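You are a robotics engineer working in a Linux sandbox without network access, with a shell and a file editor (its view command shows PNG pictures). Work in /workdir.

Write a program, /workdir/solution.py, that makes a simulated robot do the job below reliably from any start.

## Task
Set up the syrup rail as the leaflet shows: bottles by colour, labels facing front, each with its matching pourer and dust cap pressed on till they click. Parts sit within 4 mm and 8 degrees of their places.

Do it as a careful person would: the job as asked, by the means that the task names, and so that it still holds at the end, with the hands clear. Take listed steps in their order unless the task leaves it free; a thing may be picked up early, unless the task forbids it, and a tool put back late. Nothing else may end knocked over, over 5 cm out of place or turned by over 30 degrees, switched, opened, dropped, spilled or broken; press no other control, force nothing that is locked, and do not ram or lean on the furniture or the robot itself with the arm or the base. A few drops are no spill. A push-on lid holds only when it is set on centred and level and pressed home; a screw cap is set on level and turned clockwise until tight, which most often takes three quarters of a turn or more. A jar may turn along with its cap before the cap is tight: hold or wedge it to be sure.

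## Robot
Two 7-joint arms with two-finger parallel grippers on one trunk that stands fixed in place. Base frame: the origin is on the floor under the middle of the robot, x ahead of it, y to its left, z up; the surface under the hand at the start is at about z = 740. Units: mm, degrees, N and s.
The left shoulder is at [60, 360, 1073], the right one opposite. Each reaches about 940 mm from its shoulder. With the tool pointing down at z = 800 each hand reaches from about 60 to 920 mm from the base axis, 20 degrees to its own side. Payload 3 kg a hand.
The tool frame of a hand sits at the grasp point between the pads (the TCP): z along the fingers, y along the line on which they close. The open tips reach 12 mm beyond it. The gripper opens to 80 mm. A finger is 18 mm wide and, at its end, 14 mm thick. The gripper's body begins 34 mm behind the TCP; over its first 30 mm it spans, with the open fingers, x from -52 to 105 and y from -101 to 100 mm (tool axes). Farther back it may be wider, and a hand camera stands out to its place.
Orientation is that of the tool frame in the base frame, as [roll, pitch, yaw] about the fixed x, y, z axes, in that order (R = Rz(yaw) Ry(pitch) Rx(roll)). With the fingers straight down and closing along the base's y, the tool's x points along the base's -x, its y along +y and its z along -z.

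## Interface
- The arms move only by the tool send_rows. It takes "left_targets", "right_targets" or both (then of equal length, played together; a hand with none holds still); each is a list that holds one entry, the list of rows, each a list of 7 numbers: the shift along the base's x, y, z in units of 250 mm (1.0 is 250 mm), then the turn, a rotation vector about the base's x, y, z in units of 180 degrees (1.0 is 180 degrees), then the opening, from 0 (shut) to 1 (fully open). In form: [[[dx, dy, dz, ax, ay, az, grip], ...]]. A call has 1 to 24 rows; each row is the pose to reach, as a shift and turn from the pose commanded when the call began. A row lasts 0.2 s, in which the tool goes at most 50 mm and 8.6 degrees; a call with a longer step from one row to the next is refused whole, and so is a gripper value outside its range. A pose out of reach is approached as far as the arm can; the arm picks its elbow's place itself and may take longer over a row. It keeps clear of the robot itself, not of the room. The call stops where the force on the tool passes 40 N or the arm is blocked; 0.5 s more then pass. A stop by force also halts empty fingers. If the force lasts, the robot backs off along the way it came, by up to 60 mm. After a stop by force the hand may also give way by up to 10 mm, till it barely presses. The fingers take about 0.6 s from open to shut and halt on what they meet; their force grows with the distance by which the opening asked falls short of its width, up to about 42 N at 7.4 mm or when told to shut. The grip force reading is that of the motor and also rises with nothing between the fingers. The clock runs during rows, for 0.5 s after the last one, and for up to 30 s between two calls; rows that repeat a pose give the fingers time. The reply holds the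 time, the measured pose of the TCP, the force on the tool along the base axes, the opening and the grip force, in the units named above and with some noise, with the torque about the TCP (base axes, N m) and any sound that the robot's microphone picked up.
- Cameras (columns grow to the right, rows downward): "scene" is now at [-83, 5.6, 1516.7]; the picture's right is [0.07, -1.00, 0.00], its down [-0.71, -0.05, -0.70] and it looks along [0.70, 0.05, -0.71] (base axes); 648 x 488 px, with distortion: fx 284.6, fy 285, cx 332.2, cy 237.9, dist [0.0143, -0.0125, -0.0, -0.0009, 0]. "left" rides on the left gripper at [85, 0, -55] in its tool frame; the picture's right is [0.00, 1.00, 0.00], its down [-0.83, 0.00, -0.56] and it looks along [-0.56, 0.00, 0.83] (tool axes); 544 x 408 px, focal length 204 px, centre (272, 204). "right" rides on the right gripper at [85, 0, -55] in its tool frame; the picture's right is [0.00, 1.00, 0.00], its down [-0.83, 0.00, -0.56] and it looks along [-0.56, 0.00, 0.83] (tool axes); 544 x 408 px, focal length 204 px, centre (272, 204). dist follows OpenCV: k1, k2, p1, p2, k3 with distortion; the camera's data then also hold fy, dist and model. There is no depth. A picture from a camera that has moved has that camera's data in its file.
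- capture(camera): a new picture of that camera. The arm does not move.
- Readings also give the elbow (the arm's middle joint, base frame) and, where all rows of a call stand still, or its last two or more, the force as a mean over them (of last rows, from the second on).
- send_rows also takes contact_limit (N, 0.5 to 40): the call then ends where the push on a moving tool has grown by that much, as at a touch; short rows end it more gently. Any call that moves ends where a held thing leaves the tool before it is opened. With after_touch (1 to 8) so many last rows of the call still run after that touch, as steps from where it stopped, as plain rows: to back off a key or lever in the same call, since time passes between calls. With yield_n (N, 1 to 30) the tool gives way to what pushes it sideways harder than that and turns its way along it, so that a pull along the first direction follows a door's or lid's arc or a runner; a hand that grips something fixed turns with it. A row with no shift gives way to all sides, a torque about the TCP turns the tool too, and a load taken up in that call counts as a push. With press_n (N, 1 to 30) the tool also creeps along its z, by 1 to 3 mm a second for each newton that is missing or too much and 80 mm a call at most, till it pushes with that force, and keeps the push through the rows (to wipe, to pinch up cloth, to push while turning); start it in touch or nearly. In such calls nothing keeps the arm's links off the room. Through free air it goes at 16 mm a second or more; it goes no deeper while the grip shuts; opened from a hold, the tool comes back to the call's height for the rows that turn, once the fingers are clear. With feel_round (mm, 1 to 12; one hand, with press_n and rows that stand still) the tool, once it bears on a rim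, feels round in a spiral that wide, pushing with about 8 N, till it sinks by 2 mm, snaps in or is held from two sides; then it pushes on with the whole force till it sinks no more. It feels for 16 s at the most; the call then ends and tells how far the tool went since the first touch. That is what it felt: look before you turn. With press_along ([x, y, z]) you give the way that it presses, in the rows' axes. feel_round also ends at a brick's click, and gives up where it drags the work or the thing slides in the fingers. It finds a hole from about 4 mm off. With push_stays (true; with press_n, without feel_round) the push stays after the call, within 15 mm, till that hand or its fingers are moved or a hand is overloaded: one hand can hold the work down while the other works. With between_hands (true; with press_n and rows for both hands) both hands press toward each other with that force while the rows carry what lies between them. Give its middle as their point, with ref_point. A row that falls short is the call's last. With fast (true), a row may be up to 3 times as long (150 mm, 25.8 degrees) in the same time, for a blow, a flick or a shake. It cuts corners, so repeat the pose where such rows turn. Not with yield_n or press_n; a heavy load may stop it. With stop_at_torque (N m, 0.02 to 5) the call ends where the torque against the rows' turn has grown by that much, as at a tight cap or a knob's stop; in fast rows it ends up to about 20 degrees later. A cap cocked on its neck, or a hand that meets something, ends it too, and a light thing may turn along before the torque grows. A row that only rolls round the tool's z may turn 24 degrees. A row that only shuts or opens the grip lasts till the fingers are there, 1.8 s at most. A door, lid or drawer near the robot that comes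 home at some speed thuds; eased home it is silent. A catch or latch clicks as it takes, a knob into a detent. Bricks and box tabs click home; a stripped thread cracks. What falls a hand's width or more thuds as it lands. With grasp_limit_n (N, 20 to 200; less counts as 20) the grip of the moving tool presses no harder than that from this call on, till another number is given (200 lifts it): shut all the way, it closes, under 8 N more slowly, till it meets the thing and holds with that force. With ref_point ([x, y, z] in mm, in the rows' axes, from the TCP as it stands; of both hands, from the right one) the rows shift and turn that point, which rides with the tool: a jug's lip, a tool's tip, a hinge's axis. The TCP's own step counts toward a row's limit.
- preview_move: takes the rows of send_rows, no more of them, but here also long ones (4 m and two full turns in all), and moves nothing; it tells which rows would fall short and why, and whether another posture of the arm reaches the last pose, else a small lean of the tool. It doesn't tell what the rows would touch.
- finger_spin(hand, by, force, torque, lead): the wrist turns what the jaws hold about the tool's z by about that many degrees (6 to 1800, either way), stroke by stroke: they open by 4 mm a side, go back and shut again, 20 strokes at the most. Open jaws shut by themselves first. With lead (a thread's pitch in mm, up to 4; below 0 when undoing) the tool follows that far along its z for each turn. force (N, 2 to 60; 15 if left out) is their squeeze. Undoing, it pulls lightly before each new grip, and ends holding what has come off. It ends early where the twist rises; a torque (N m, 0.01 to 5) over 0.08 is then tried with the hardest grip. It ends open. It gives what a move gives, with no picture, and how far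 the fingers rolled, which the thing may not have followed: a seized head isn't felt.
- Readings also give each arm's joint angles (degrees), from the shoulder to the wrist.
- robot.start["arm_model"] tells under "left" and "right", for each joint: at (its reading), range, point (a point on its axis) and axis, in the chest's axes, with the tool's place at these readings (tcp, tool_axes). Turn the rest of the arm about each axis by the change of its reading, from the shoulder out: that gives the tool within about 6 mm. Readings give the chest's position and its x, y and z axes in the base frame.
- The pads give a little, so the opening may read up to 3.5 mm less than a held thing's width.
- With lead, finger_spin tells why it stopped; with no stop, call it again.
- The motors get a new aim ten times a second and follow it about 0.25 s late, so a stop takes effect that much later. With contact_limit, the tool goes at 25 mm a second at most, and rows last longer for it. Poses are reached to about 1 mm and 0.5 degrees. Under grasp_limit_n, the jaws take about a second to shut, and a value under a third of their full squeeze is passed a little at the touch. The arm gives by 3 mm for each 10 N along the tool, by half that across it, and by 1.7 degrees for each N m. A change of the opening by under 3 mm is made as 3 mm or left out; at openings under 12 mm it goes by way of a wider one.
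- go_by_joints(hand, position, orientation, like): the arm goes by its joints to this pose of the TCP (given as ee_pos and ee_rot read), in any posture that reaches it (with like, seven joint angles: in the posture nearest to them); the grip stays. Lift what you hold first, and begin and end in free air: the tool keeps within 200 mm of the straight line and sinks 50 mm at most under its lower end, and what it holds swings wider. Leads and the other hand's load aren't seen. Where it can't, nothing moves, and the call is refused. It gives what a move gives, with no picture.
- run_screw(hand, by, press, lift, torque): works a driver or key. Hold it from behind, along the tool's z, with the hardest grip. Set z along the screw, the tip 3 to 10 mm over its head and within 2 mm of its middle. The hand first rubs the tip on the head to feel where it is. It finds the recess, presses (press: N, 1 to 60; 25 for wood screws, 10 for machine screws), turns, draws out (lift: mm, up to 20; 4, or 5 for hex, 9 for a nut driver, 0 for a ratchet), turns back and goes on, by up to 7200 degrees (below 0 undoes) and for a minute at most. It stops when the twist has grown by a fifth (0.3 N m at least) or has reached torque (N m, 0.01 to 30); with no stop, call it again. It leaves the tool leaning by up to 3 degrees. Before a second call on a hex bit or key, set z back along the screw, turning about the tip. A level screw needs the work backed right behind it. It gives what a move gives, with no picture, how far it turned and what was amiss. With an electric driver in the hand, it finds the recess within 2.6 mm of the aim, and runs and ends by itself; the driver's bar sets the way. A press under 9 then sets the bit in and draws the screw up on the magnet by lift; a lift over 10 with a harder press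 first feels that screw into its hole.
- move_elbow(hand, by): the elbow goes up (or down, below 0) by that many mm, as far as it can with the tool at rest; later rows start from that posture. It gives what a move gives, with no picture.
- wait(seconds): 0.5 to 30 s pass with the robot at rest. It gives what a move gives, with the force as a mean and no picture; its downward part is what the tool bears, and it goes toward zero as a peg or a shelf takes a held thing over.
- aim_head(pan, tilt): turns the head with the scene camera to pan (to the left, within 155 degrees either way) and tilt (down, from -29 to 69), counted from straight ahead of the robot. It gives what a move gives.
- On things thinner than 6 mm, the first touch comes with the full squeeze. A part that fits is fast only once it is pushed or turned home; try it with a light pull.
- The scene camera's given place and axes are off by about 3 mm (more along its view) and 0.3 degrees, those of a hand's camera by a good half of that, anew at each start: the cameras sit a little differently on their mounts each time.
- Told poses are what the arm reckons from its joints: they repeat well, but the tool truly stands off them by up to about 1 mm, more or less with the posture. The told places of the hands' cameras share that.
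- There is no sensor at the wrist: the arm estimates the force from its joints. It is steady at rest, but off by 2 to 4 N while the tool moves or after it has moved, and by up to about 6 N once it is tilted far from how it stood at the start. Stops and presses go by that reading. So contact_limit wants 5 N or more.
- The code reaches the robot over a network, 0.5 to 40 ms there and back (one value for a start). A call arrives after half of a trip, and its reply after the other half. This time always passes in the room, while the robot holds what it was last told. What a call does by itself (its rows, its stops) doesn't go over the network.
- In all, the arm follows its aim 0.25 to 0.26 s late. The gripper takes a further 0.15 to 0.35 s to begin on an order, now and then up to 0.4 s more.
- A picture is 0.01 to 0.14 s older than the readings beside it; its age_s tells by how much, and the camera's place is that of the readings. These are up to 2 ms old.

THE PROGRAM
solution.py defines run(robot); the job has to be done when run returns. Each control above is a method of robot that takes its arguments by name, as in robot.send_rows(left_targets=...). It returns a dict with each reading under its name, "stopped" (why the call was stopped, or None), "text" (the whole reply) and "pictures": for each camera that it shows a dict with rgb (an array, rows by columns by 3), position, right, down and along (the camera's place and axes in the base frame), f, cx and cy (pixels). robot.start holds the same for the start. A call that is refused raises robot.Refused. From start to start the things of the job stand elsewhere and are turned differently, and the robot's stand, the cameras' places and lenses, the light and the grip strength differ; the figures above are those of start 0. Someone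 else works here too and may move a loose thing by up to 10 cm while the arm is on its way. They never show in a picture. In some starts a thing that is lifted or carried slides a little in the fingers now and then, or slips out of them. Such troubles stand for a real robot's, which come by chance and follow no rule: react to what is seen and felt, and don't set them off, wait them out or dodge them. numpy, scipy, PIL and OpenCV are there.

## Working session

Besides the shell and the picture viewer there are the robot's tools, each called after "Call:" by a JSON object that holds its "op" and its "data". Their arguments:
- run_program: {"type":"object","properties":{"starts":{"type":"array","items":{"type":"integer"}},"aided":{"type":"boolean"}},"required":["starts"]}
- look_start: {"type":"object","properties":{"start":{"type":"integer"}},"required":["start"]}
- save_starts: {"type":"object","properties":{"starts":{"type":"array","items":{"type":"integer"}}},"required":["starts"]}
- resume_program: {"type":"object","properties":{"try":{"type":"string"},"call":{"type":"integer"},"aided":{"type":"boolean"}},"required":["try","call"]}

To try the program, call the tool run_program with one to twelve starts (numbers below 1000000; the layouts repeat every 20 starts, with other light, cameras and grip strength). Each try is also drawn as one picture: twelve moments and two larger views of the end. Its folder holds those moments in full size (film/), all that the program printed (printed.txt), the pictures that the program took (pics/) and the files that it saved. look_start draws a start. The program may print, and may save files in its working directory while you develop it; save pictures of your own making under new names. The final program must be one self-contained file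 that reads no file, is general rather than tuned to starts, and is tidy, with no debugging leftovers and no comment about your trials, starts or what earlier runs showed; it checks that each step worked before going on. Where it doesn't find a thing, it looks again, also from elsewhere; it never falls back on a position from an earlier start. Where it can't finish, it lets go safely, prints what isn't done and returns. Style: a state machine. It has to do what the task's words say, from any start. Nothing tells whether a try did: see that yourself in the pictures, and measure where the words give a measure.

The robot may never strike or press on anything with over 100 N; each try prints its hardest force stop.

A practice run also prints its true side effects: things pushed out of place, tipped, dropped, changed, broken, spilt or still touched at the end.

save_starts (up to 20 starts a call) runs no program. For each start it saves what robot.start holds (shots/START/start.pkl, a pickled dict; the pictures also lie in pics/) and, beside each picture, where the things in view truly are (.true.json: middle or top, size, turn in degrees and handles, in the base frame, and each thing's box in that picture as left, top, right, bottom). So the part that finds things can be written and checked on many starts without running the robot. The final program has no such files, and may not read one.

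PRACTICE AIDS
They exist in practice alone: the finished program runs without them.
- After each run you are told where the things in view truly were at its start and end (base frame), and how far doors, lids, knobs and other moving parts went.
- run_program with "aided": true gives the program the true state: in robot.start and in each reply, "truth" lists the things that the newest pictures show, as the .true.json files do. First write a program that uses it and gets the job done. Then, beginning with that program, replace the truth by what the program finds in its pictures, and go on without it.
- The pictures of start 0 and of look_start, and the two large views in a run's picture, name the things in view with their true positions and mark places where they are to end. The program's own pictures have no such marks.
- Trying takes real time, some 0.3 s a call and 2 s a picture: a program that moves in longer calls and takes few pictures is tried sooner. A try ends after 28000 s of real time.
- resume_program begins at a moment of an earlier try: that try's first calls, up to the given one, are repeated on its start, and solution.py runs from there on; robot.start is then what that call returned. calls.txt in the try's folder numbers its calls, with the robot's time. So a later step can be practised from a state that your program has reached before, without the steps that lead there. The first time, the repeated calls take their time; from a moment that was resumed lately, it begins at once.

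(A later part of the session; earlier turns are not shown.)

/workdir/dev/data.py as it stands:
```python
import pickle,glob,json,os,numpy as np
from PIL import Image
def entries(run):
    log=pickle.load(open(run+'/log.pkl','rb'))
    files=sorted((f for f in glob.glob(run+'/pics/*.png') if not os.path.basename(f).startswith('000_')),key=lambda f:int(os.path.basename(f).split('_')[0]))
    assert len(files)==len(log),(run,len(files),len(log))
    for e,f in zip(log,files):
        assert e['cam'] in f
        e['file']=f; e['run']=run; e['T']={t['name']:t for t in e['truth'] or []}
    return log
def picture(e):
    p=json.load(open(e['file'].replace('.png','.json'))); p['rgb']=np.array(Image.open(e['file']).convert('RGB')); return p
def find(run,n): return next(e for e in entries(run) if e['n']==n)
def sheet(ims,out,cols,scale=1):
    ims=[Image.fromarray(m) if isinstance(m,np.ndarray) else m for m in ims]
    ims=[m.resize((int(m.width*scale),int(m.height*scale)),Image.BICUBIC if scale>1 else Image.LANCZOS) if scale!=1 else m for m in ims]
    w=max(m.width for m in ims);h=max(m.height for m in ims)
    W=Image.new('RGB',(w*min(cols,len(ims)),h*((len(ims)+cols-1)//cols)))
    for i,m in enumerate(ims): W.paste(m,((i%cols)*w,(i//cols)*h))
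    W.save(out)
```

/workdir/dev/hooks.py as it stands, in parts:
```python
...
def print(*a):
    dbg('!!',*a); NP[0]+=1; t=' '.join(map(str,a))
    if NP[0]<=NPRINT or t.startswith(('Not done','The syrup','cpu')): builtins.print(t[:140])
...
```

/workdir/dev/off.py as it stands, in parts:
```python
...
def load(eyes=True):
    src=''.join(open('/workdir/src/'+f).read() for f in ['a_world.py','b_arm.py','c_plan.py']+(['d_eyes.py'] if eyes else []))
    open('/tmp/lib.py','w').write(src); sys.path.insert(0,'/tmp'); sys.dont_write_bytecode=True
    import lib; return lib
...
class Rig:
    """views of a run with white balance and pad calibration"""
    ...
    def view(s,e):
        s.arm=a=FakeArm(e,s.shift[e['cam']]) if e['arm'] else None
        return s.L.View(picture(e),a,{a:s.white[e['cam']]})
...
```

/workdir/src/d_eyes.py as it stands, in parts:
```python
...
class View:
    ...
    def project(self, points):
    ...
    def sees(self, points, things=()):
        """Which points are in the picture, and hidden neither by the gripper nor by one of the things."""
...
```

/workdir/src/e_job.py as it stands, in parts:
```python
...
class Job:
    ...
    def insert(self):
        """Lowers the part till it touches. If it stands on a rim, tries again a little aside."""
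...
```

Call:
{"op": "run_program", "data": {"starts": [120,121,122,123,124,125], "aided": true}}

```text
start 120: the program ran to its end; ended at 823 s after 547 calls; force stops 0; side effects: none; picture: runs/016_start120/film.png
truly, at the start (base frame, mm): syrup rail middle [718.0, 33.0, 762.0], turned 170.0 degrees; small grenadine bottle middle [637.0, 174.0, 824.0], turned -67.0 degrees; small mint bottle middle [718.0, 339.0, 824.0], turned -114.0 degrees; small banana bottle middle [830.0, 210.0, 824.0], turned -88.0 degrees; small curacao bottle middle [494.0, 249.0, 824.0], turned -111.0 degrees; small violet bottle middle [594.0, 336.0, 824.0], turned -19.0 degrees; red pourer middle [627.0, -134.0, 780.0], turned -73.0 degrees; red dust cap middle [546.0, -224.0, 777.0], turned -73.0 degrees; green pourer middle [478.0, -180.0, 780.0], turned -73.0 degrees; green dust cap middle [695.0, -178.0, 777.0], turned -73.0 degrees; yellow pourer middle [677.0, -119.0, 780.0], turned -73.0 degrees; yellow dust cap middle [496.0, -240.0, 777.0], turned -73.0 degrees; blue pourer middle [528.0, -165.0, 780.0], turned -73.0 degrees; blue dust cap middle [596.0, -209.0, 777.0], turned -73.0 degrees; purple pourer middle [577.0, -150.0, 780.0], turned -73.0 degrees; purple dust cap middle [645.0, -194.0, 777.0], turned -73.0 degrees
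truly, at the end (base frame, mm): syrup rail middle [718.0, 33.0, 762.0], turned 170.0 degrees; small grenadine bottle middle [857.0, 8.0, 830.0], turned 169.0 degrees; small mint bottle middle [788.0, 21.0, 830.0], turned 170.0 degrees; small banana bottle middle [718.0, 32.0, 830.0], turned 169.0 degrees; small curacao bottle middle [649.0, 46.0, 830.0], turned 169.0 degrees; small violet bottle middle [580.0, 58.0, 830.0], turned 169.0 degrees; red pourer middle [857.0, 8.0, 930.0], turned -84.0 degrees; red dust cap middle [857.0, 8.0, 960.0], turned -118.0 degrees; green pourer middle [469.0, -95.0, 754.0], turned 36.0 degrees; green dust cap middle [695.0, -178.0, 777.0], turned -73.0 degrees; yellow pourer middle [718.0, 32.0, 930.0], turned -51.0 degrees; yellow dust cap middle [580.0, -148.0, 771.0], turned -5.0 degrees; blue pourer middle [399.0, -625.0, 754.0], turned -86.0 degrees; blue dust cap middle [596.0, -209.0, 777.0], turned -73.0 degrees; purple pourer middle [607.0, -34.0, 754.0], turned 117.0 degrees; purple dust cap middle [645.0, -194.0, 777.0], turned -73.0 degrees
Not done: green pourer, blue pourer, purple pourer, green cap, yellow cap, blue cap, purple cap
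cpu 101 s, 120 pictures

start 121: the program ran to its end; ended at 935 s after 578 calls; force stops 0; side effects: none; picture: runs/016_start121/film.png
truly, at the start (base frame, mm): syrup rail middle [766.0, 12.0, 762.0], turned -159.0 degrees; small grenadine bottle middle [697.0, 159.0, 824.0], turned -84.0 degrees; small mint bottle middle [851.0, 327.0, 824.0], turned -130.0 degrees; small banana bottle middle [770.0, 290.0, 824.0], turned -176.0 degrees; small curacao bottle middle [515.0, 132.0, 824.0], turned -127.0 degrees; small violet bottle middle [618.0, 293.0, 824.0], turned -36.0 degrees; red pourer middle [805.0, -239.0, 780.0], turned -113.0 degrees; red dust cap middle [685.0, -255.0, 777.0], turned -113.0 degrees; green pourer middle [661.0, -178.0, 780.0], turned -113.0 degrees; green dust cap middle [828.0, -316.0, 777.0], turned -113.0 degrees; yellow pourer middle [853.0, -259.0, 780.0], turned -113.0 degrees; yellow dust cap middle [637.0, -235.0, 777.0], turned -113.0 degrees; blue pourer middle [709.0, -198.0, 780.0], turned -113.0 degrees; blue dust cap middle [733.0, -276.0, 777.0], turned -113.0 degrees; purple pourer middle [757.0, -218.0, 780.0], turned -113.0 degrees; purple dust cap middle [781.0, -296.0, 777.0], turned -113.0 degrees
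truly, at the end (base frame, mm): syrup rail middle [766.0, 12.0, 762.0], turned -159.0 degrees; small grenadine bottle middle [895.0, 63.0, 830.0], turned -159.0 degrees; small mint bottle middle [832.0, 39.0, 830.0], turned -157.0 degrees; small banana bottle middle [766.0, 13.0, 830.0], turned -158.0 degrees; small curacao bottle middle [591.0, 129.0, 766.0], turned -151.0 degrees; small violet bottle middle [635.0, -38.0, 830.0], turned -159.0 degrees; red pourer middle [895.0, 63.0, 930.0], turned 177.0 degrees; red dust cap middle [478.0, -124.0, 748.0], turned -59.0 degrees; green pourer middle [704.0, -153.0, 761.0], turned -153.0 degrees; green dust cap middle [829.0, -316.0, 777.0], turned -113.0 degrees; yellow pourer middle [881.0, -142.0, 754.0], turned -9.0 degrees; yellow dust cap middle [637.0, -235.0, 777.0], turned -113.0 degrees; blue pourer middle [710.0, -199.0, 780.0], turned -113.0 degrees; blue dust cap middle [734.0, -276.0, 777.0], turned -113.0 degrees; purple pourer middle [709.0, -261.0, 778.0], turned 1.0 degrees; purple dust cap middle [781.0, -296.0, 777.0], turned -113.0 degrees
Not done: blue bottle, green pourer, yellow pourer, blue pourer, purple pourer, red cap, green cap, yellow cap, blue cap, purple cap
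cpu 136 s, 122 pictures

start 122: the program ran to its end; ended at 785 s after 539 calls; force stops 0; side effects: none; picture: runs/016_start122/film.png
truly, at the start (base frame, mm): syrup rail middle [632.0, 98.0, 762.0], turned -63.0 degrees; small grenadine bottle middle [647.0, 341.0, 824.0], turned 41.0 degrees; small mint bottle middle [727.0, 483.0, 824.0], turned -128.0 degrees; small banana bottle middle [847.0, 213.0, 824.0], turned -106.0 degrees; small curacao bottle middle [490.0, 326.0, 824.0], turned -3.0 degrees; small violet bottle middle [550.0, 422.0, 824.0], turned 121.0 degrees; red pourer middle [664.0, -183.0, 780.0], turned -81.0 degrees; red dust cap middle [570.0, -260.0, 777.0], turned -81.0 degrees; green pourer middle [510.0, -206.0, 780.0], turned -81.0 degrees; green dust cap middle [725.0, -237.0, 777.0], turned -81.0 degrees; yellow pourer middle [715.0, -175.0, 780.0], turned -81.0 degrees; yellow dust cap middle [519.0, -268.0, 777.0], turned -81.0 degrees; blue pourer middle [561.0, -198.0, 780.0], turned -81.0 degrees; blue dust cap middle [622.0, -252.0, 777.0], turned -81.0 degrees; purple pourer middle [613.0, -191.0, 780.0], turned -81.0 degrees; purple dust cap middle [673.0, -244.0, 777.0], turned -81.0 degrees
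truly, at the end (base frame, mm): syrup rail middle [632.0, 98.0, 762.0], turned -63.0 degrees; small grenadine bottle middle [569.0, 222.0, 830.0], turned -63.0 degrees; small mint bottle middle [602.0, 160.0, 830.0], turned -64.0 degrees; small banana bottle middle [634.0, 98.0, 830.0], turned -63.0 degrees; small curacao bottle middle [664.0, 37.0, 830.0], turned -64.0 degrees; small violet bottle middle [697.0, -28.0, 830.0], turned -63.0 degrees; red pourer middle [416.0, -553.0, 754.0], turned -73.0 degrees; red dust cap middle [570.0, -260.0, 777.0], turned -81.0 degrees; green pourer middle [602.0, 160.0, 930.0], turned -56.0 degrees; green dust cap middle [602.0, 160.0, 960.0], turned -66.0 degrees; yellow pourer middle [709.0, -129.0, 754.0], turned 142.0 degrees; yellow dust cap middle [519.0, -268.0, 777.0], turned -81.0 degrees; blue pourer middle [664.0, 37.0, 930.0], turned -86.0 degrees; blue dust cap middle [537.0, -36.0, 753.0], turned -49.0 degrees; purple pourer middle [697.0, -28.0, 930.0], turned -83.0 degrees; purple dust cap middle [697.0, -28.0, 960.0], turned -72.0 degrees
Not done: red pourer, yellow pourer, red cap, yellow cap, blue cap
cpu 90 s, 116 pictures

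start 123: the program ran to its end; ended at 895 s after 571 calls; force stops 0; side effects: none; picture: runs/016_start123/film.png
truly, at the start (base frame, mm): syrup rail middle [726.0, 141.0, 762.0], turned 94.0 degrees; small grenadine bottle middle [569.0, 266.0, 824.0], turned -36.0 degrees; small mint bottle middle [617.0, 389.0, 824.0], turned -141.0 degrees; small banana bottle middle [732.0, 388.0, 824.0], turned -56.0 degrees; small curacao bottle middle [444.0, 279.0, 824.0], turned -129.0 degrees; small violet bottle middle [526.0, 492.0, 824.0], turned -64.0 degrees; red pourer middle [697.0, -135.0, 780.0], turned -83.0 degrees; red dust cap middle [601.0, -209.0, 777.0], turned -83.0 degrees; green pourer middle [542.0, -154.0, 780.0], turned -83.0 degrees; green dust cap middle [756.0, -190.0, 777.0], turned -83.0 degrees; yellow pourer middle [749.0, -129.0, 780.0], turned -83.0 degrees; yellow dust cap middle [549.0, -215.0, 777.0], turned -83.0 degrees; blue pourer middle [594.0, -148.0, 780.0], turned -83.0 degrees; blue dust cap middle [653.0, -203.0, 777.0], turned -83.0 degrees; purple pourer middle [645.0, -141.0, 780.0], turned -83.0 degrees; purple dust cap middle [704.0, -197.0, 777.0], turned -83.0 degrees
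truly, at the end (base frame, mm): syrup rail middle [726.0, 141.0, 762.0], turned 94.0 degrees; small grenadine bottle middle [739.0, 1.0, 830.0], turned 91.0 degrees; small mint bottle middle [733.0, 70.0, 830.0], turned 94.0 degrees; small banana bottle middle [727.0, 140.0, 830.0], turned 93.0 degrees; small curacao bottle middle [722.0, 210.0, 830.0], turned 94.0 degrees; small violet bottle middle [718.0, 279.0, 830.0], turned 93.0 degrees; red pourer middle [739.0, 1.0, 930.0], turned -66.0 degrees; red dust cap middle [739.0, 1.0, 960.0], turned -62.0 degrees; green pourer middle [733.0, 70.0, 930.0], turned -94.0 degrees; green dust cap middle [733.0, 70.0, 960.0], turned 90.0 degrees; yellow pourer middle [717.0, -87.0, 758.0], turned -125.0 degrees; yellow dust cap middle [549.0, -215.0, 777.0], turned -83.0 degrees; blue pourer middle [722.0, 210.0, 930.0], turned -64.0 degrees; blue dust cap middle [615.0, -39.0, 748.0], turned -21.0 degrees; purple pourer middle [718.0, 279.0, 930.0], turned -79.0 degrees; purple dust cap middle [680.0, -22.0, 748.0], turned -15.0 degrees
Not done: yellow pourer, yellow cap, blue cap, purple cap
cpu 95 s, 114 pictures

start 124: the program ran to its end; ended at 1001 s after 684 calls; force stops 0; side effects: none; picture: runs/016_start124/film.png
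truly, at the start (base frame, mm): syrup rail middle [611.0, 194.0, 762.0], turned -6.0 degrees; small grenadine bottle middle [678.0, 315.0, 824.0], turned -141.0 degrees; small mint bottle middle [710.0, 500.0, 824.0], turned -137.0 degrees; small banana bottle middle [803.0, 381.0, 824.0], turned -50.0 degrees; small curacao bottle middle [485.0, 418.0, 824.0], turned -116.0 degrees; small violet bottle middle [518.0, 506.0, 824.0], turned -73.0 degrees; red pourer middle [627.0, 4.0, 780.0], turned -76.0 degrees; red dust cap middle [541.0, -81.0, 777.0], turned -76.0 degrees; green pourer middle [476.0, -34.0, 780.0], turned -76.0 degrees; green dust cap middle [693.0, -43.0, 777.0], turned -76.0 degrees; yellow pourer middle [677.0, 17.0, 780.0], turned -76.0 degrees; yellow dust cap middle [491.0, -94.0, 777.0], turned -76.0 degrees; blue pourer middle [526.0, -21.0, 780.0], turned -76.0 degrees; blue dust cap middle [592.0, -69.0, 777.0], turned -76.0 degrees; purple pourer middle [577.0, -8.0, 780.0], turned -76.0 degrees; purple dust cap middle [642.0, -56.0, 777.0], turned -76.0 degrees
truly, at the end (base frame, mm): syrup rail middle [611.0, 194.0, 762.0], turned -6.0 degrees; small grenadine bottle middle [472.0, 209.0, 830.0], turned -5.0 degrees; small mint bottle middle [543.0, 202.0, 830.0], turned -5.0 degrees; small banana bottle middle [612.0, 194.0, 830.0], turned -6.0 degrees; small curacao bottle middle [681.0, 187.0, 830.0], turned -6.0 degrees; small violet bottle middle [752.0, 182.0, 830.0], turned -6.0 degrees; red pourer middle [472.0, 209.0, 930.0], turned -66.0 degrees; red dust cap middle [472.0, 209.0, 960.0], turned -111.0 degrees; green pourer middle [543.0, 202.0, 930.0], turned -52.0 degrees; green dust cap middle [681.0, -9.0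, 772.0], turned 26.0 degrees; yellow pourer middle [612.0, 194.0, 930.0], turned -67.0 degrees; yellow dust cap middle [627.0, 78.0, 748.0], turned 102.0 degrees; blue pourer middle [510.0, 153.0, 754.0], turned -144.0 degrees; blue dust cap middle [592.0, -69.0, 777.0], turned -76.0 degrees; purple pourer middle [716.0, 75.0, 754.0], turned -61.0 degrees; purple dust cap middle [642.0, -56.0, 777.0], turned -76.0 degrees
Not done: blue pourer, purple pourer, green cap, yellow cap, blue cap, purple cap
cpu 126 s, 151 pictures

start 125: the program ran to its end; ended at 794 s after 484 calls; force stops 0; side effects: none; picture: runs/016_start125/film.png
truly, at the start (base frame, mm): syrup rail middle [661.0, -1.0, 762.0], turned 25.0 degrees; small grenadine bottle middle [702.0, 241.0, 824.0], turned -78.0 degrees; small mint bottle middle [728.0, 392.0, 824.0], turned -90.0 degrees; small banana bottle middle [910.0, 227.0, 824.0], turned -112.0 degrees; small curacao bottle middle [544.0, 260.0, 824.0], turned -80.0 degrees; small violet bottle middle [631.0, 391.0, 824.0], turned -67.0 degrees; red pourer middle [725.0, -211.0, 780.0], turned -78.0 degrees; red dust cap middle [636.0, -293.0, 777.0], turned -78.0 degrees; green pourer middle [572.0, -244.0, 780.0], turned -78.0 degrees; green dust cap middle [788.0, -261.0, 777.0], turned -78.0 degrees; yellow pourer middle [775.0, -200.0, 780.0], turned -78.0 degrees; yellow dust cap middle [585.0, -304.0, 777.0], turned -78.0 degrees; blue pourer middle [623.0, -233.0, 780.0], turned -78.0 degrees; blue dust cap middle [687.0, -282.0, 777.0], turned -78.0 degrees; purple pourer middle [674.0, -222.0, 780.0], turned -78.0 degrees; purple dust cap middle [738.0, -272.0, 777.0], turned -78.0 degrees
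truly, at the end (base frame, mm): syrup rail middle [661.0, -1.0, 762.0], turned 25.0 degrees; small grenadine bottle middle [534.0, -60.0, 830.0], turned 25.0 degrees; small mint bottle middle [598.0, -30.0, 830.0], turned 24.0 degrees; small banana bottle middle [661.0, -1.0, 830.0], turned 24.0 degrees; small curacao bottle middle [725.0, 28.0, 830.0], turned 25.0 degrees; small violet bottle middle [789.0, 59.0, 830.0], turned 25.0 degrees; red pourer middle [696.0, -152.0, 754.0], turned -140.0 degrees; red dust cap middle [636.0, -293.0, 777.0], turned -78.0 degrees; green pourer middle [605.0, -91.0, 754.0], turned -65.0 degrees; green dust cap middle [788.0, -261.0, 777.0], turned -78.0 degrees; yellow pourer middle [651.0, -84.0, 754.0], turned -68.0 degrees; yellow dust cap middle [585.0, -304.0, 777.0], turned -78.0 degrees; blue pourer middle [787.0, -38.0, 754.0], turned -71.0 degrees; blue dust cap middle [687.0, -282.0, 777.0], turned -78.0 degrees; purple pourer middle [789.0, 59.0, 930.0], turned 82.0 degrees; purple dust cap middle [789.0, 59.0, 960.0], turned 152.0 degrees
Not done: red pourer, green pourer, yellow pourer, blue pourer, red cap, green cap, yellow cap, blue cap
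cpu 102 s, 104 pictures
```

```bash
cd /workdir; cat > /tmp/s6.py <<'E'
import sys; sys.path.insert(0,'dev')
from off import *
L=load(); ims=[]
for r in sorted(glob.glob('runs/016_*')):
    rig=Rig(L,r); best={}
    for e in rig.es:
        if not e['arm']: continue
        for n,t in e['T'].items():
            if t.get('tilt',0)>10:
                v=None; d=np.linalg.norm(np.array(t['centre'])-(e['arm']['place']+e['arm']['axes']@L.CAMERA_PLACE))
                if n not in best or d<best[n][0]:
                    v=rig.view(e)
                    if v.sees(np.array([t['centre']]*2))[0]: best[n]=(d,e,t,v)
    for n,(d,e,t,v) in best.items():
        print(r[-3:],n,t['centre'],'tilt',t['tilt'],t['foot_top_z'],'d %.0f'%d)
        c=v.project(np.array([t['centre']]))[0].astype(int); h=90 if 'bottle' in n else 45
        im=np.pad(picture(e)['rgb'],((h,h),(h,h),(0,0)))[c[1]:c[1]+2*h,c[0]:c[0]+2*h][::-1,::-1]
        ims.append(cv2.resize(im,(225,225),interpolation=cv2.INTER_CUBIC))
sheet(ims,'v/a.png',7)
E
python3 /tmp/s6.py
```

```text
120 green pourer [469.0, -95.0, 754.0] tilt 93 [737.0, 771.0] d 116
120 blue pourer [539.0, -65.0, 799.0] tilt 90 [778.0, 819.0] d 96
120 purple pourer [624.0, -79.0, 754.0] tilt 93 [734.0, 773.0] d 146
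120 yellow dust cap [580.0, -148.0, 771.0] tilt 93 [760.0, 783.0] d 137
121 small curacao bottle [591.0, 129.0, 766.0] tilt 90 [739.0, 793.0] d 231
121 green pourer [704.0, -156.0, 762.0] tilt 61 [728.0, 796.0] d 125
121 yellow pourer [881.0, -142.0, 754.0] tilt 93 [733.0, 774.0] d 156
121 purple pourer [710.0, -264.0, 778.0] tilt 93 [757.0, 799.0] d 115
121 red dust cap [477.0, -123.0, 794.0] tilt 90 [783.0, 804.0] d 108
122 yellow pourer [709.0, -129.0, 754.0] tilt 93 [736.0, 772.0] d 144
122 red pourer [589.0, -34.0, 800.0] tilt 92 [778.0, 821.0] d 114
122 blue dust cap [650.0, 45.0, 1012.0] tilt 89 [1000.0, 1023.0] d 116
123 yellow pourer [711.0, -88.0, 760.0] tilt 66 [728.0, 792.0] d 118
123 blue dust cap [615.0, -39.0, 748.0] tilt 89 [737.0, 759.0] d 76
123 purple dust cap [680.0, -22.0, 748.0] tilt 90 [739.0, 757.0] d 122
124 purple pourer [716.0, 75.0, 754.0] tilt 93 [733.0, 774.0] d 175
124 blue pourer [510.0, 153.0, 754.0] tilt 93 [737.0, 771.0] d 134
124 yellow dust cap [618.0, 192.0, 977.0] tilt 97 [965.0, 988.0] d 107
124 green dust cap [681.0, -9.0, 772.0] tilt 88 [761.0, 783.0] d 139
125 blue pourer [787.0, -38.0, 754.0] tilt 93 [735.0, 773.0] d 131
125 yellow pourer [646.0, -78.0, 752.0] tilt 105 [727.0, 777.0] d 210
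125 green pourer [614.0, -88.0, 754.0] tilt 92 [733.0, 774.0] d 203
125 red pourer [696.0, -152.0, 754.0] tilt 93 [734.0, 773.0] d 187
```

View /workdir/v/a.png

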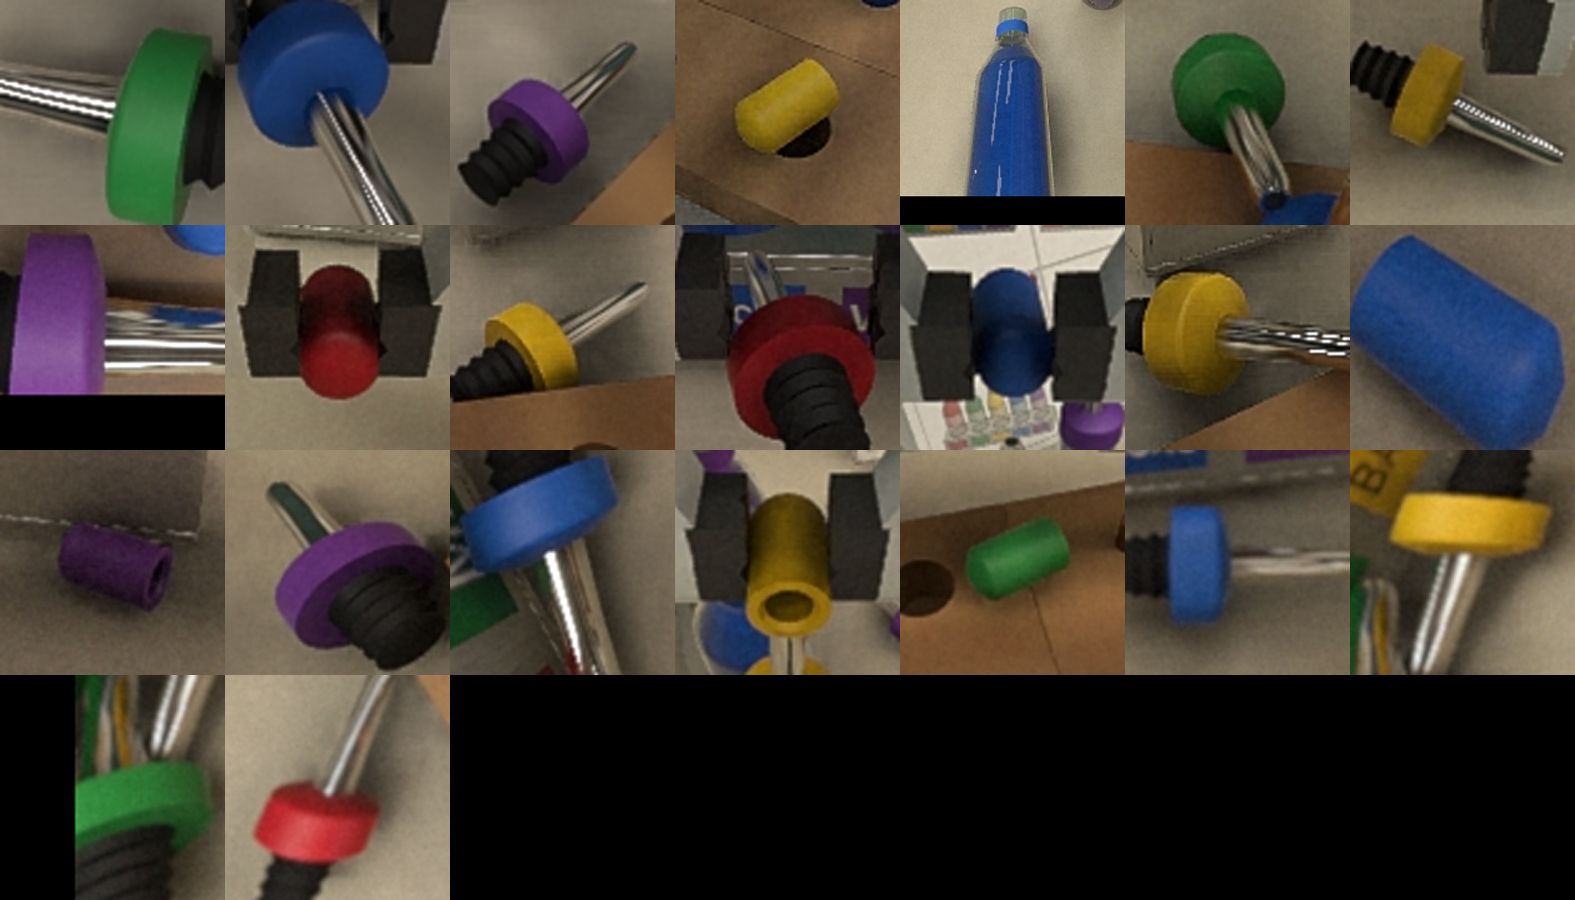

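```bash
cd /workdir; cat dev/build.sh; dev/build.sh final; wc -l solution.py src/*.py; ls; ls dev
```

```text
#!/bin/bash
cd /workdir
cat src/a_world.py src/b_arm.py src/c_plan.py src/d_eyes.py src/e_job.py > solution.py
if [ $1 = dev ]; then cat dev/hooks.py >> solution.py; echo "$2" >> solution.py; fi
python3 -B -c "import solution" && date
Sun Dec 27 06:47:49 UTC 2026
  1472 solution.py
   245 src/a_world.py
   243 src/b_arm.py
   228 src/c_plan.py
   386 src/d_eyes.py
   370 src/e_job.py
  2944 total
dev
pics
runs
shots
solution.py
src
start0
v
aided_eyes.py
base.py
build.sh
data.py
e1.py
e2.py
e3.py
e4.py
ev_hand.py
ev_label.py
ev_neg.py
ev_parts.py
ev_rail.py
ev_survey.py
ev_tags.py
hooks.py
mont.py
moved.py
off.py
simplan.py
solution_aided.py
stats.py
t1.py
tools.py
```

```bash
cd /workdir; cat src/a_world.py src/b_arm.py
```

```text
"""Sets up the syrup rail: bottles, then pourers, then dust caps, as the leaflet shows.

Lengths are in mm and angles in degrees, in the base frame. A tool pose is
[x, y, z, azimuth, tilt]: the fingers always close along a level line, the hand camera
looks toward the azimuth, and the fingers lean that way by the tilt.
"""
import copy
import enum
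import itertools
import math
from dataclasses import dataclass, replace
from functools import partial

import cv2
import numpy as np
from scipy.ndimage import gaussian_filter1d
from scipy.optimize import linear_sum_assignment, minimize
from scipy.sparse.csgraph import dijkstra
from scipy.spatial.transform import Rotation

# --------------------------------------------------------------------------------------
# The things on the table
# --------------------------------------------------------------------------------------

TABLE_Z = 740.0
UP = np.array([0.0, 0.0, 1.0])
COLOURS = ("red", "green", "yellow", "blue", "purple")
KINDS = ("bottle", "pourer", "cap")  # in the order of the leaflet's steps

RAIL_SIZE = (360.0, 76.0, 44.0)
RAIL_FLOOR = 6.0
POCKET_RADIUS = 28.0
POCKETS = (-140.0, -70.0, 0.0, 70.0, 140.0)
TRAY_SIZE = (260.0, 110.0, 24.0)
LEAFLET_SIZE, LEAFLET_SLOPE = (301.0, 420.0), 60.0


@dataclass(frozen=True)
class Shape:
    """A turned part. Heights count from the face that it rests on."""
    outline: tuple      # (height, radius) from bottom to top
    grip_height: float  # where the TCP goes on its axis
    width: float        # what the fingers close on
    opening: float      # finger gap on the way to it
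    entry: float        # how far above its seat it first meets what it goes into


SHAPES = {
    "bottle": Shape(((0, 26), (114, 26), (142, 14), (168, 14)), 157, 27, 54, 38),
    "pourer": Shape(((-18.5, 8), (0, 8), (0, 14.5), (11, 14.5), (14, 4), (50, 4)), 29, 8, 28, 18.5),
    "cap": Shape(((0, 8), (22, 8), (26, 3)), 17.5, 16, 34, 17),
}
SEAT_HEIGHT = {"pourer": 168.0, "cap": 33.0}  # above the base of the part below


def unit(vector):
    return vector / np.linalg.norm(vector, axis=-1, keepdims=True)


def wrap(angle):
    return (angle + 180.0) % 360.0 - 180.0


def heading(angle):
    """The level unit vector(s) that point toward an azimuth."""
    a = np.radians(angle)
    return np.stack([np.cos(a), np.sin(a), np.zeros_like(a)], -1)


def bearing(vector):
    return np.degrees(np.arctan2(vector[..., 1], vector[..., 0]))


def spin(angle):
    return np.stack([heading(angle), heading(angle + 90.0), UP], -1)


def tool_axes(azimuth, tilt):
    """Rotation matrices whose columns are the tool's x, y and z."""
    azimuth, tilt = np.broadcast_arrays(np.asarray(azimuth, float), np.radians(tilt))
    z = heading(azimuth) * np.sin(tilt)[..., None] - UP * np.cos(tilt)[..., None]
    y = heading(azimuth + 90.0)
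    return np.stack([np.cross(y, z), y, z], -1)


def spread(start, end, step):
    return np.linspace(start, end, int(math.ceil(np.linalg.norm(np.subtract(end, start)) / step)) + 1)


def ring(height, radius, count):
    return heading(np.arange(count) * 360.0 / count) * radius + UP * height


def skin_of(outline):
    """Points that cover a turned surface and its top."""
    line = np.array(outline + ((outline[-1][0], 0),), float)
    levels = np.vstack([spread(a, b, 8.0) for a, b in zip(line, line[1:])])
    return np.vstack([ring(h, r, max(6, int(r))) for h, r in np.unique(levels, axis=0)])


SKINS = {kind: skin_of(shape.outline) for kind, shape in SHAPES.items()}


@dataclass(eq=False)
class Thing:
    """Something rigid, with the origin and the axes of its own frame."""
    base: np.ndarray = None
    frame: np.ndarray = None

    @property
    def axis(self):
        return self.frame[:, 2]

    @property
    def facing(self):
        return float(bearing(self.frame[:, 0]))

    def points(self, local):
        return np.asarray(local, float) @ self.frame.T + self.base

    def local(self, points):
        return (points - self.base) @ self.frame

    def moved(self, base, frame):
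        return replace(self, base=np.array(base, float), frame=frame)


@dataclass(eq=False)
class Part(Thing):
    """A bottle, pourer or cap. The frame's z is its axis, and x is where a label faces."""
    kind: str = None
    colour: str = None
    label_known: bool = False
    done: bool = False
    tries: int = 0

    def __str__(self):
        return f"{self.colour} {self.kind}"

    @property
    def shape(self):
        return SHAPES[self.kind]

    @property
    def radius(self):
        return max(radius for _, radius in self.shape.outline)

    def overlaps(self, things):
        return any(np.linalg.norm(self.base - other.base) < self.radius + other.radius - 3.0
                   for other in things if isinstance(other, Part))

    def at(self, height):
        return self.base + height * self.axis

    def skin(self):
        return self.points(SKINS[self.kind])

    def screen(self, eye):
        """A frame, and boxes in it, that hide as much as the part does from the eye."""
        outline = self.shape.outline
        boxes = [(-r, r, -r, r, low, high) for (low, a), (high, b) in zip(outline, outline[1:])
                 for r in [(a + b) / 2 + 1]]
        return Thing(self.base, self.frame @ spin(bearing(self.local(eye)))), np.array(boxes)


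@dataclass(eq=False)
class Block(Thing):
    """The rail or the tray: a box on the table. The rail's tags are on its -y side."""
    size: tuple = None

    @property
    def face(self):
        return np.array([(-1, -1, 2), (1, -1, 2), (1, 1, 2), (-1, 1, 2)]) * self.size / 2

    def covers(self, points):
        return (abs(self.local(points)[..., :2]) < self.face[2, :2]).all(-1)

    def skin(self):
        x, y, z = self.size
        grid = np.array(list(itertools.product(
            spread(-x / 2, x / 2, 10), spread(-y / 2, y / 2, 10), spread(0, z, 12))))
        outside = (abs(grid[:, 0]) == x / 2) | (abs(grid[:, 1]) == y / 2) | (grid[:, 2] == z)
        return self.points(grid[outside])

    def screen(self, eye):
        x, y, z = self.size
        return self, np.array([-x / 2, x / 2, -y / 2, y / 2, 0.0, z - 1.5])


class Leaflet(Thing):
    """A sheet that leans back toward its +x; its base lies under the middle of the lower edge."""

    lean = Rotation.from_euler("y", -LEAFLET_SLOPE, degrees=True).as_matrix()
    face = np.array([(0, 0.5, 0), (0, -0.5, 0), (1, -0.5, 0), (1, 0.5, 0)]) * [*LEAFLET_SIZE, 0] @ lean.T + 5 * UP

    def skin(self):
        a, b, _, c = self.face
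        return self.points((spread(a, b, 14)[:, None] + spread(0 * a, c - a, 14)).reshape(-1, 3))

    def screen(self, eye):
        height, width = LEAFLET_SIZE
        return Thing(self.base, self.frame @ self.lean), np.array([0, height + 10, -width / 2, width / 2, -5, 0])


class World:
    """What is known about the table."""

    def __init__(self):
        self.parts = {(kind, colour): Part(kind=kind, colour=colour) for kind in KINDS for colour in COLOURS}
        self.rail, self.tray, self.leaflet = Block(size=RAIL_SIZE), Block(size=TRAY_SIZE), Leaflet()
        self.pockets = {}     # colour: place along the rail
        self.tray_holes = []  # in the tray's axes

    def things(self, *but):
        """The things whose places are known."""
        return [thing for thing in (self.rail, self.tray, self.leaflet, *self.parts.values())
                if thing.base is not None and thing not in but]

    @property
    def front(self):
        return self.rail.facing - 90.0

    def below(self, part):
        """What a part is set into or onto."""
        if part.kind == "bottle":
            return self.rail
        return self.parts[KINDS[KINDS.index(part.kind) - 1], part.colour]

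    def seat(self, part):
        """The part as it is to end up."""
        if part.kind == "bottle":
            base = self.rail.points((self.pockets[part.colour], 0, RAIL_FLOOR))
        else:
            base = self.below(part).at(SEAT_HEIGHT[part.kind])
        return part.moved(base, spin(self.front))

    def settled(self, part, places):
        """The places, each at the height at which the part would stand there."""
        heights = TABLE_Z + TRAY_SIZE[2] * self.tray.covers(places) + RAIL_FLOOR * self.rail.covers(places)
        if part.kind != "bottle" and self.below(part).done:
            seat = self.seat(part).base
            heights = np.where(np.linalg.norm((places - seat)[..., :2], axis=-1) < 12.0, seat[2], heights)
        return np.concatenate([places[..., :2], np.asarray(heights)[..., None]], -1)


# --------------------------------------------------------------------------------------
# The arms
# --------------------------------------------------------------------------------------

FULL_GAP = 80.0
CAMERA_PLACE, CAMERA_ALONG = np.array([85.0, 0.0, -55.0]), np.array([-0.56, 0.0, 0.83])
# Boxes in the tool's axes, mirrored in y: x from, x to, y from, y to, z from, z to.
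HAND_BOXES = np.array([
    (-20, 20, -102, 102, -42, -34), (-26, 26, -103, 103, -60, -42), (-32, 32, -105, 105, -125, -60),
    (-55, -31, -17, 17, -83, -42), (31, 76, -8, 8, -100, -66), (75, 112, -17, 17, -84, -45),
    (-46, 46, -46, 46, -260, -100), (-45, 45, -93, 93, -162, -110)], float)
# The same for a finger, with y counted from the face of its pad.
FINGER_BOXES = np.array([
    (-9, 9, 0, 14, -9, 12), (-10, 10, 8, 26, -20, -9), (-11, 11, 7, 26, -34, -20)], float)
WRIST_RADIUS, WRIST_HALF_LENGTH, FOREARM_RADIUS = 62.0, 60.0, 88.0


class Hitch(Exception):
    """A step did not go as it should."""


def gripper_boxes(gap):
    return np.vstack([FINGER_BOXES + np.array([0, 0, 1, 1, 0, 0]) * gap / 2, HAND_BOXES])


def box_corners(boxes):
    return np.array([list(itertools.product(b[:2], b[2:4], b[4:])) for b in boxes])


def segment_distance(points, a, b):
    share = np.clip((points - a) @ (b - a) / ((b - a) @ (b - a)), 0, 1)
    return np.linalg.norm(points - a - share[:, None] * (b - a), axis=1)


def line_of_poses(start, end, step, turn_step):
    """Evenly spaced poses after start, up to end."""
    change = np.subtract(end, start)
    count = max(1, math.ceil(max(np.linalg.norm(change[:3]) / step, np.hypot(*change[3:]) / turn_step)))
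    return np.linspace(start, end, count + 1)[1:]


def path_of_poses(corners, step, turn_step):
    return np.vstack([line_of_poses(a, b, step, turn_step) for a, b in zip(corners, corners[1:])])


def raised(pose, by):
    return pose + np.array([0, 0, by, 0, 0])


class Kinematics:
    """Joint angles for tool poses, from the arm's own model, with the elbow kept high."""

    PREFERENCE = np.array([0.0, 0.0, 30.0, 0.0, 3.0, 0.0, 0.0])
    STRAIGHT_ELBOW = 40.0

    def __init__(self, model, chest_place, chest_axes, tool):
        self.at = np.array(model["at"])
        self.range = np.array(model["range"])
        self.range[3, 0] = self.STRAIGHT_ELBOW
        self.points = np.array(model["point"]) @ chest_axes + chest_place
        self.axes = unit(np.array(model["axis"]) @ chest_axes)
        self.tcp = np.array(model["tcp"]) @ chest_axes + chest_place
        self.tool = tool
        self.shoulder = self.points[1]
        self.sense = -np.sign(self.axes[0, 2])  # the two arms are mirror images

    def forward(self, angles):
        """TCPs, tool axes, and each joint's point and axis, for many postures."""
        turn = np.tile(np.eye(3), (len(angles), 1, 1))
        shift = np.zeros((len(angles), 3))
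        points, axes = [], []
        for joint, change in enumerate((angles - self.at).T):
            axis, point = turn @ self.axes[joint], turn @ self.points[joint] + shift
            step = Rotation.from_rotvec(axis * change[:, None], degrees=True).as_matrix()
            turn, shift = step @ turn, np.einsum("nij,nj->ni", step, shift - point) + point
            points.append(point)
            axes.append(axis)
        return turn @ self.tcp + shift, turn @ self.tool, np.stack(points, 1), np.stack(axes, 1)

    def twist(self, poses):
        """Roughly the last joint's angle."""
        return self.sense * (poses[..., 3] - bearing(poses[..., :3] - self.shoulder))

    def within_twist(self, poses):
        """The same poses, with each azimuth counted the way round that the wrist can turn."""
        poses, middle = np.array(poses, float), self.range[6].mean()
        twist = self.twist(poses)
        poses[..., 3] += self.sense * (wrap(twist - middle) + middle - twist)
        return poses

    def solve(self, poses):
        """For each pose: the room left to the joints' ends (below 0: out of reach), joint points and axes."""
        goal_axes = tool_axes(poses[:, 3], poses[:, 4])
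        rest = np.tile([0.0, 25.0, 0.0, 105.0, 0.0, 45.0, 0.0], (len(poses), 1))
        rest[:, 0] = -self.sense * bearing(poses[:, :3] - self.shoulder)
        rest[:, 6] = self.twist(poses)
        angles = rest.copy()
        for _ in range(30):
            tcp, tool, points, axes = self.forward(angles)
            turn = Rotation.from_matrix(goal_axes @ tool.transpose(0, 2, 1)).as_rotvec()
            error = np.hstack([poses[:, :3] - tcp, 200.0 * turn])
            slope = np.concatenate([np.cross(axes, tcp[:, None] - points), 200.0 * axes], 2)
            pull = np.einsum("njk,nk->nj", slope, error) + self.PREFERENCE * np.radians(rest - angles)
            damping = np.diag(self.PREFERENCE + 60.0)
            step = np.linalg.solve(slope @ slope.transpose(0, 2, 1) + damping, pull[..., None])[..., 0]
            angles += np.degrees(step / np.maximum(1.0, abs(step).max(1, keepdims=True) / 0.35))
            angles[:, 3] = np.maximum(angles[:, 3], self.STRAIGHT_ELBOW - 5.0)
        room = np.minimum(angles - self.range[:, 0], self.range[:, 1] - angles)
        room -= [8.0, 8.0, 8.0, 0.0, 8.0, 8.0, 8.0]
        return np.where(np.linalg.norm(error, axis=1) < 2.0, room.min(1), -1.0), points, axes


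class Arm:
    """One arm: its readings, the pose that it was last told, and what it holds."""

    ROWS_PER_CALL = 24

    def __init__(self, robot, side):
        self.robot, self.side = robot, side
        self.held = self.held_base = self.held_frame = None
        self.clicked = False
        self.read(robot.start)
        self.kinematics = Kinematics(robot.start["arm_model"][side], np.array(robot.start["chest position"]),
                                     np.array(robot.start["chest axes"]), self.axes)
        self.grip = 1.0
        self.aim_place, self.aim_axes = self.place, self.axes
        self.camera_shift = np.zeros(3)
        outward = self.kinematics.sense
        self.park_pose = np.array([400.0, outward * 560.0, 1160.0, 0.0, 0.0])

    def read(self, reply):
        self.place = np.array(reply[f"{self.side}_ee_pos"])
        self.axes = Rotation.from_euler("xyz", reply[f"{self.side}_ee_rot"], degrees=True).as_matrix()
        self.force = np.array(reply[f"{self.side}_ft_force"])
        self.angles = np.array(reply[f"{self.side}_joint angles"])
        self.gap = reply[f"{self.side}_finger_gap"]
        heard = " ".join(line for line in reply["text"].splitlines() if line.startswith("heard"))
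        self.clicked |= "snap" in heard or "click" in heard
        if self.held:
            self.held.base = self.place + self.axes @ self.held_base
            self.held.frame = self.axes @ self.held_frame

    @property
    def pose(self):
        azimuth = bearing(self.axes[:, 1]) - 90.0
        tilt = math.degrees(math.atan2(self.axes[:, 2] @ heading(azimuth), -self.axes[2, 2]))
        pose = np.array([*self.place, azimuth, tilt])
        off = self.angles[6] - self.kinematics.twist(pose)
        pose[3] += self.kinematics.sense * (off - wrap(off))
        return pose

    @property
    def parked(self):
        return np.linalg.norm(self.place - self.park_pose[:3]) < 20.0

    def grips(self, part):
        return abs(self.gap - part.shape.width + 1.0) < 3.5

    def hold(self, part):
        """Notes how a part lies in the hand; from now on it rides with the tool."""
        self.held = part
        self.held_base = self.axes.T @ (part.base - self.place)
        self.held_frame = self.axes.T @ part.frame

    def pose_to_bring(self, base, azimuth):
        """The tool pose at which the held part stands upright on a given point."""
        tilt = math.degrees(math.atan2(-self.held_frame[0, 2], -self.held_frame[2, 2]))
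        return np.array([*(base - tool_axes(azimuth, tilt) @ self.held_base), azimuth, tilt])

    def rows(self, poses):
        turns = Rotation.from_matrix(tool_axes(poses[:, 3], poses[:, 4]) @ self.aim_axes.T).as_rotvec() / math.pi
        for before, turn in zip(turns, turns[1:]):
            if np.linalg.norm(turn - before) > 1.0:  # past half a turn: keep counting the same way round
                turn -= 2.0 * unit(turn)
        shifts = (poses[:, :3] - self.aim_place) / 250.0
        return np.hstack([shifts, turns, np.full((len(poses), 1), self.grip)]).tolist()

    def send(self, rows, **options):
        reply = self.robot.send_rows(**{f"{self.side}_targets": [rows]}, **options)
        self.read(reply)
        return reply

    def follow(self, corners, step=35.0, turn_step=7.0, **options):
        """Moves in straight lines through poses. Returns why it was stopped, or None."""
        poses = path_of_poses([self.pose, *corners], step, turn_step)
        poses = np.vstack([poses, poses[-1]])
        for first in range(0, len(poses), self.ROWS_PER_CALL):
            part = poses[first:first + self.ROWS_PER_CALL]
            stopped = self.send(self.rows(part), **options)["stopped"]
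            self.aim_place, self.aim_axes = part[-1, :3], tool_axes(*part[-1, 3:])
            off = np.linalg.norm(self.place - self.aim_place)
            off_turn = math.degrees(Rotation.from_matrix(self.axes @ self.aim_axes.T).magnitude())
            if stopped or off > 2.0 or off_turn > 1.0:
                self.aim_place, self.aim_axes = self.place, self.axes
            else:
                self.aim_place = self.aim_place + 0.25 * (self.place - self.aim_place)
            if stopped or off > 10.0 or off_turn > 4.0:
                return stopped or "out of reach"
        return None

    def move(self, *corners, **options):
        """Moves through free air and makes sure of arriving."""
        for _ in range(3):
            stopped = self.follow(corners, **options)
            if stopped:
                raise Hitch(f"the {self.side} arm was stopped: {stopped}")
            off = self.pose - corners[-1]
            if np.linalg.norm(off[:3]) < 2.0 and np.hypot(wrap(off[3]), off[4]) < 1.0:
                return
            corners = corners[-1:]
        raise Hitch(f"the {self.side} arm fell short")

    def raise_elbow(self):
        """The elbow creeps sideways over many moves, which uses up the joints' range."""
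        if abs(self.angles[2]) > 20.0:
            self.read(self.robot.move_elbow(hand=self.side, by=150.0))
            self.aim_place, self.aim_axes = self.place, self.axes

    def lower(self, pose, step=2.0, limit=5.5):
        """Goes gently to a pose. Returns whether it touched something on the way."""
        return self.follow([pose], step=step, contact_limit=limit) is not None

    def set_gap(self, gap):
        self.grip = min(1.0, gap / FULL_GAP)
        self.send([[0.0] * 6 + [self.grip]] * 3)

    def press(self, force):
        """Pushes straight down."""
        self.send([[0.0] * 6 + [self.grip]] * 8, press_n=force, press_along=[0.0, 0.0, -1.0])

    def back_off(self, height):
        """Goes straight up. After a push the arm's aim lies below the tool, hence the long first row."""
        start = self.pose
        self.send([[0.0, 0.0, rise / 250.0, 0.0, 0.0, 0.0, self.grip] for rise in (28.0, 40.0, 40.0)])
        self.aim_place, self.aim_axes = self.place, self.axes
        self.follow([raised(start, height)])

    def can_follow(self, corners):
        poses = path_of_poses([self.pose, *corners], 150.0, 40.0)
        reply = self.robot.preview_move(**{f"{self.side}_targets": [self.rows(poses[:self.ROWS_PER_CALL])]})
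        return "fall short" not in reply["text"]
```

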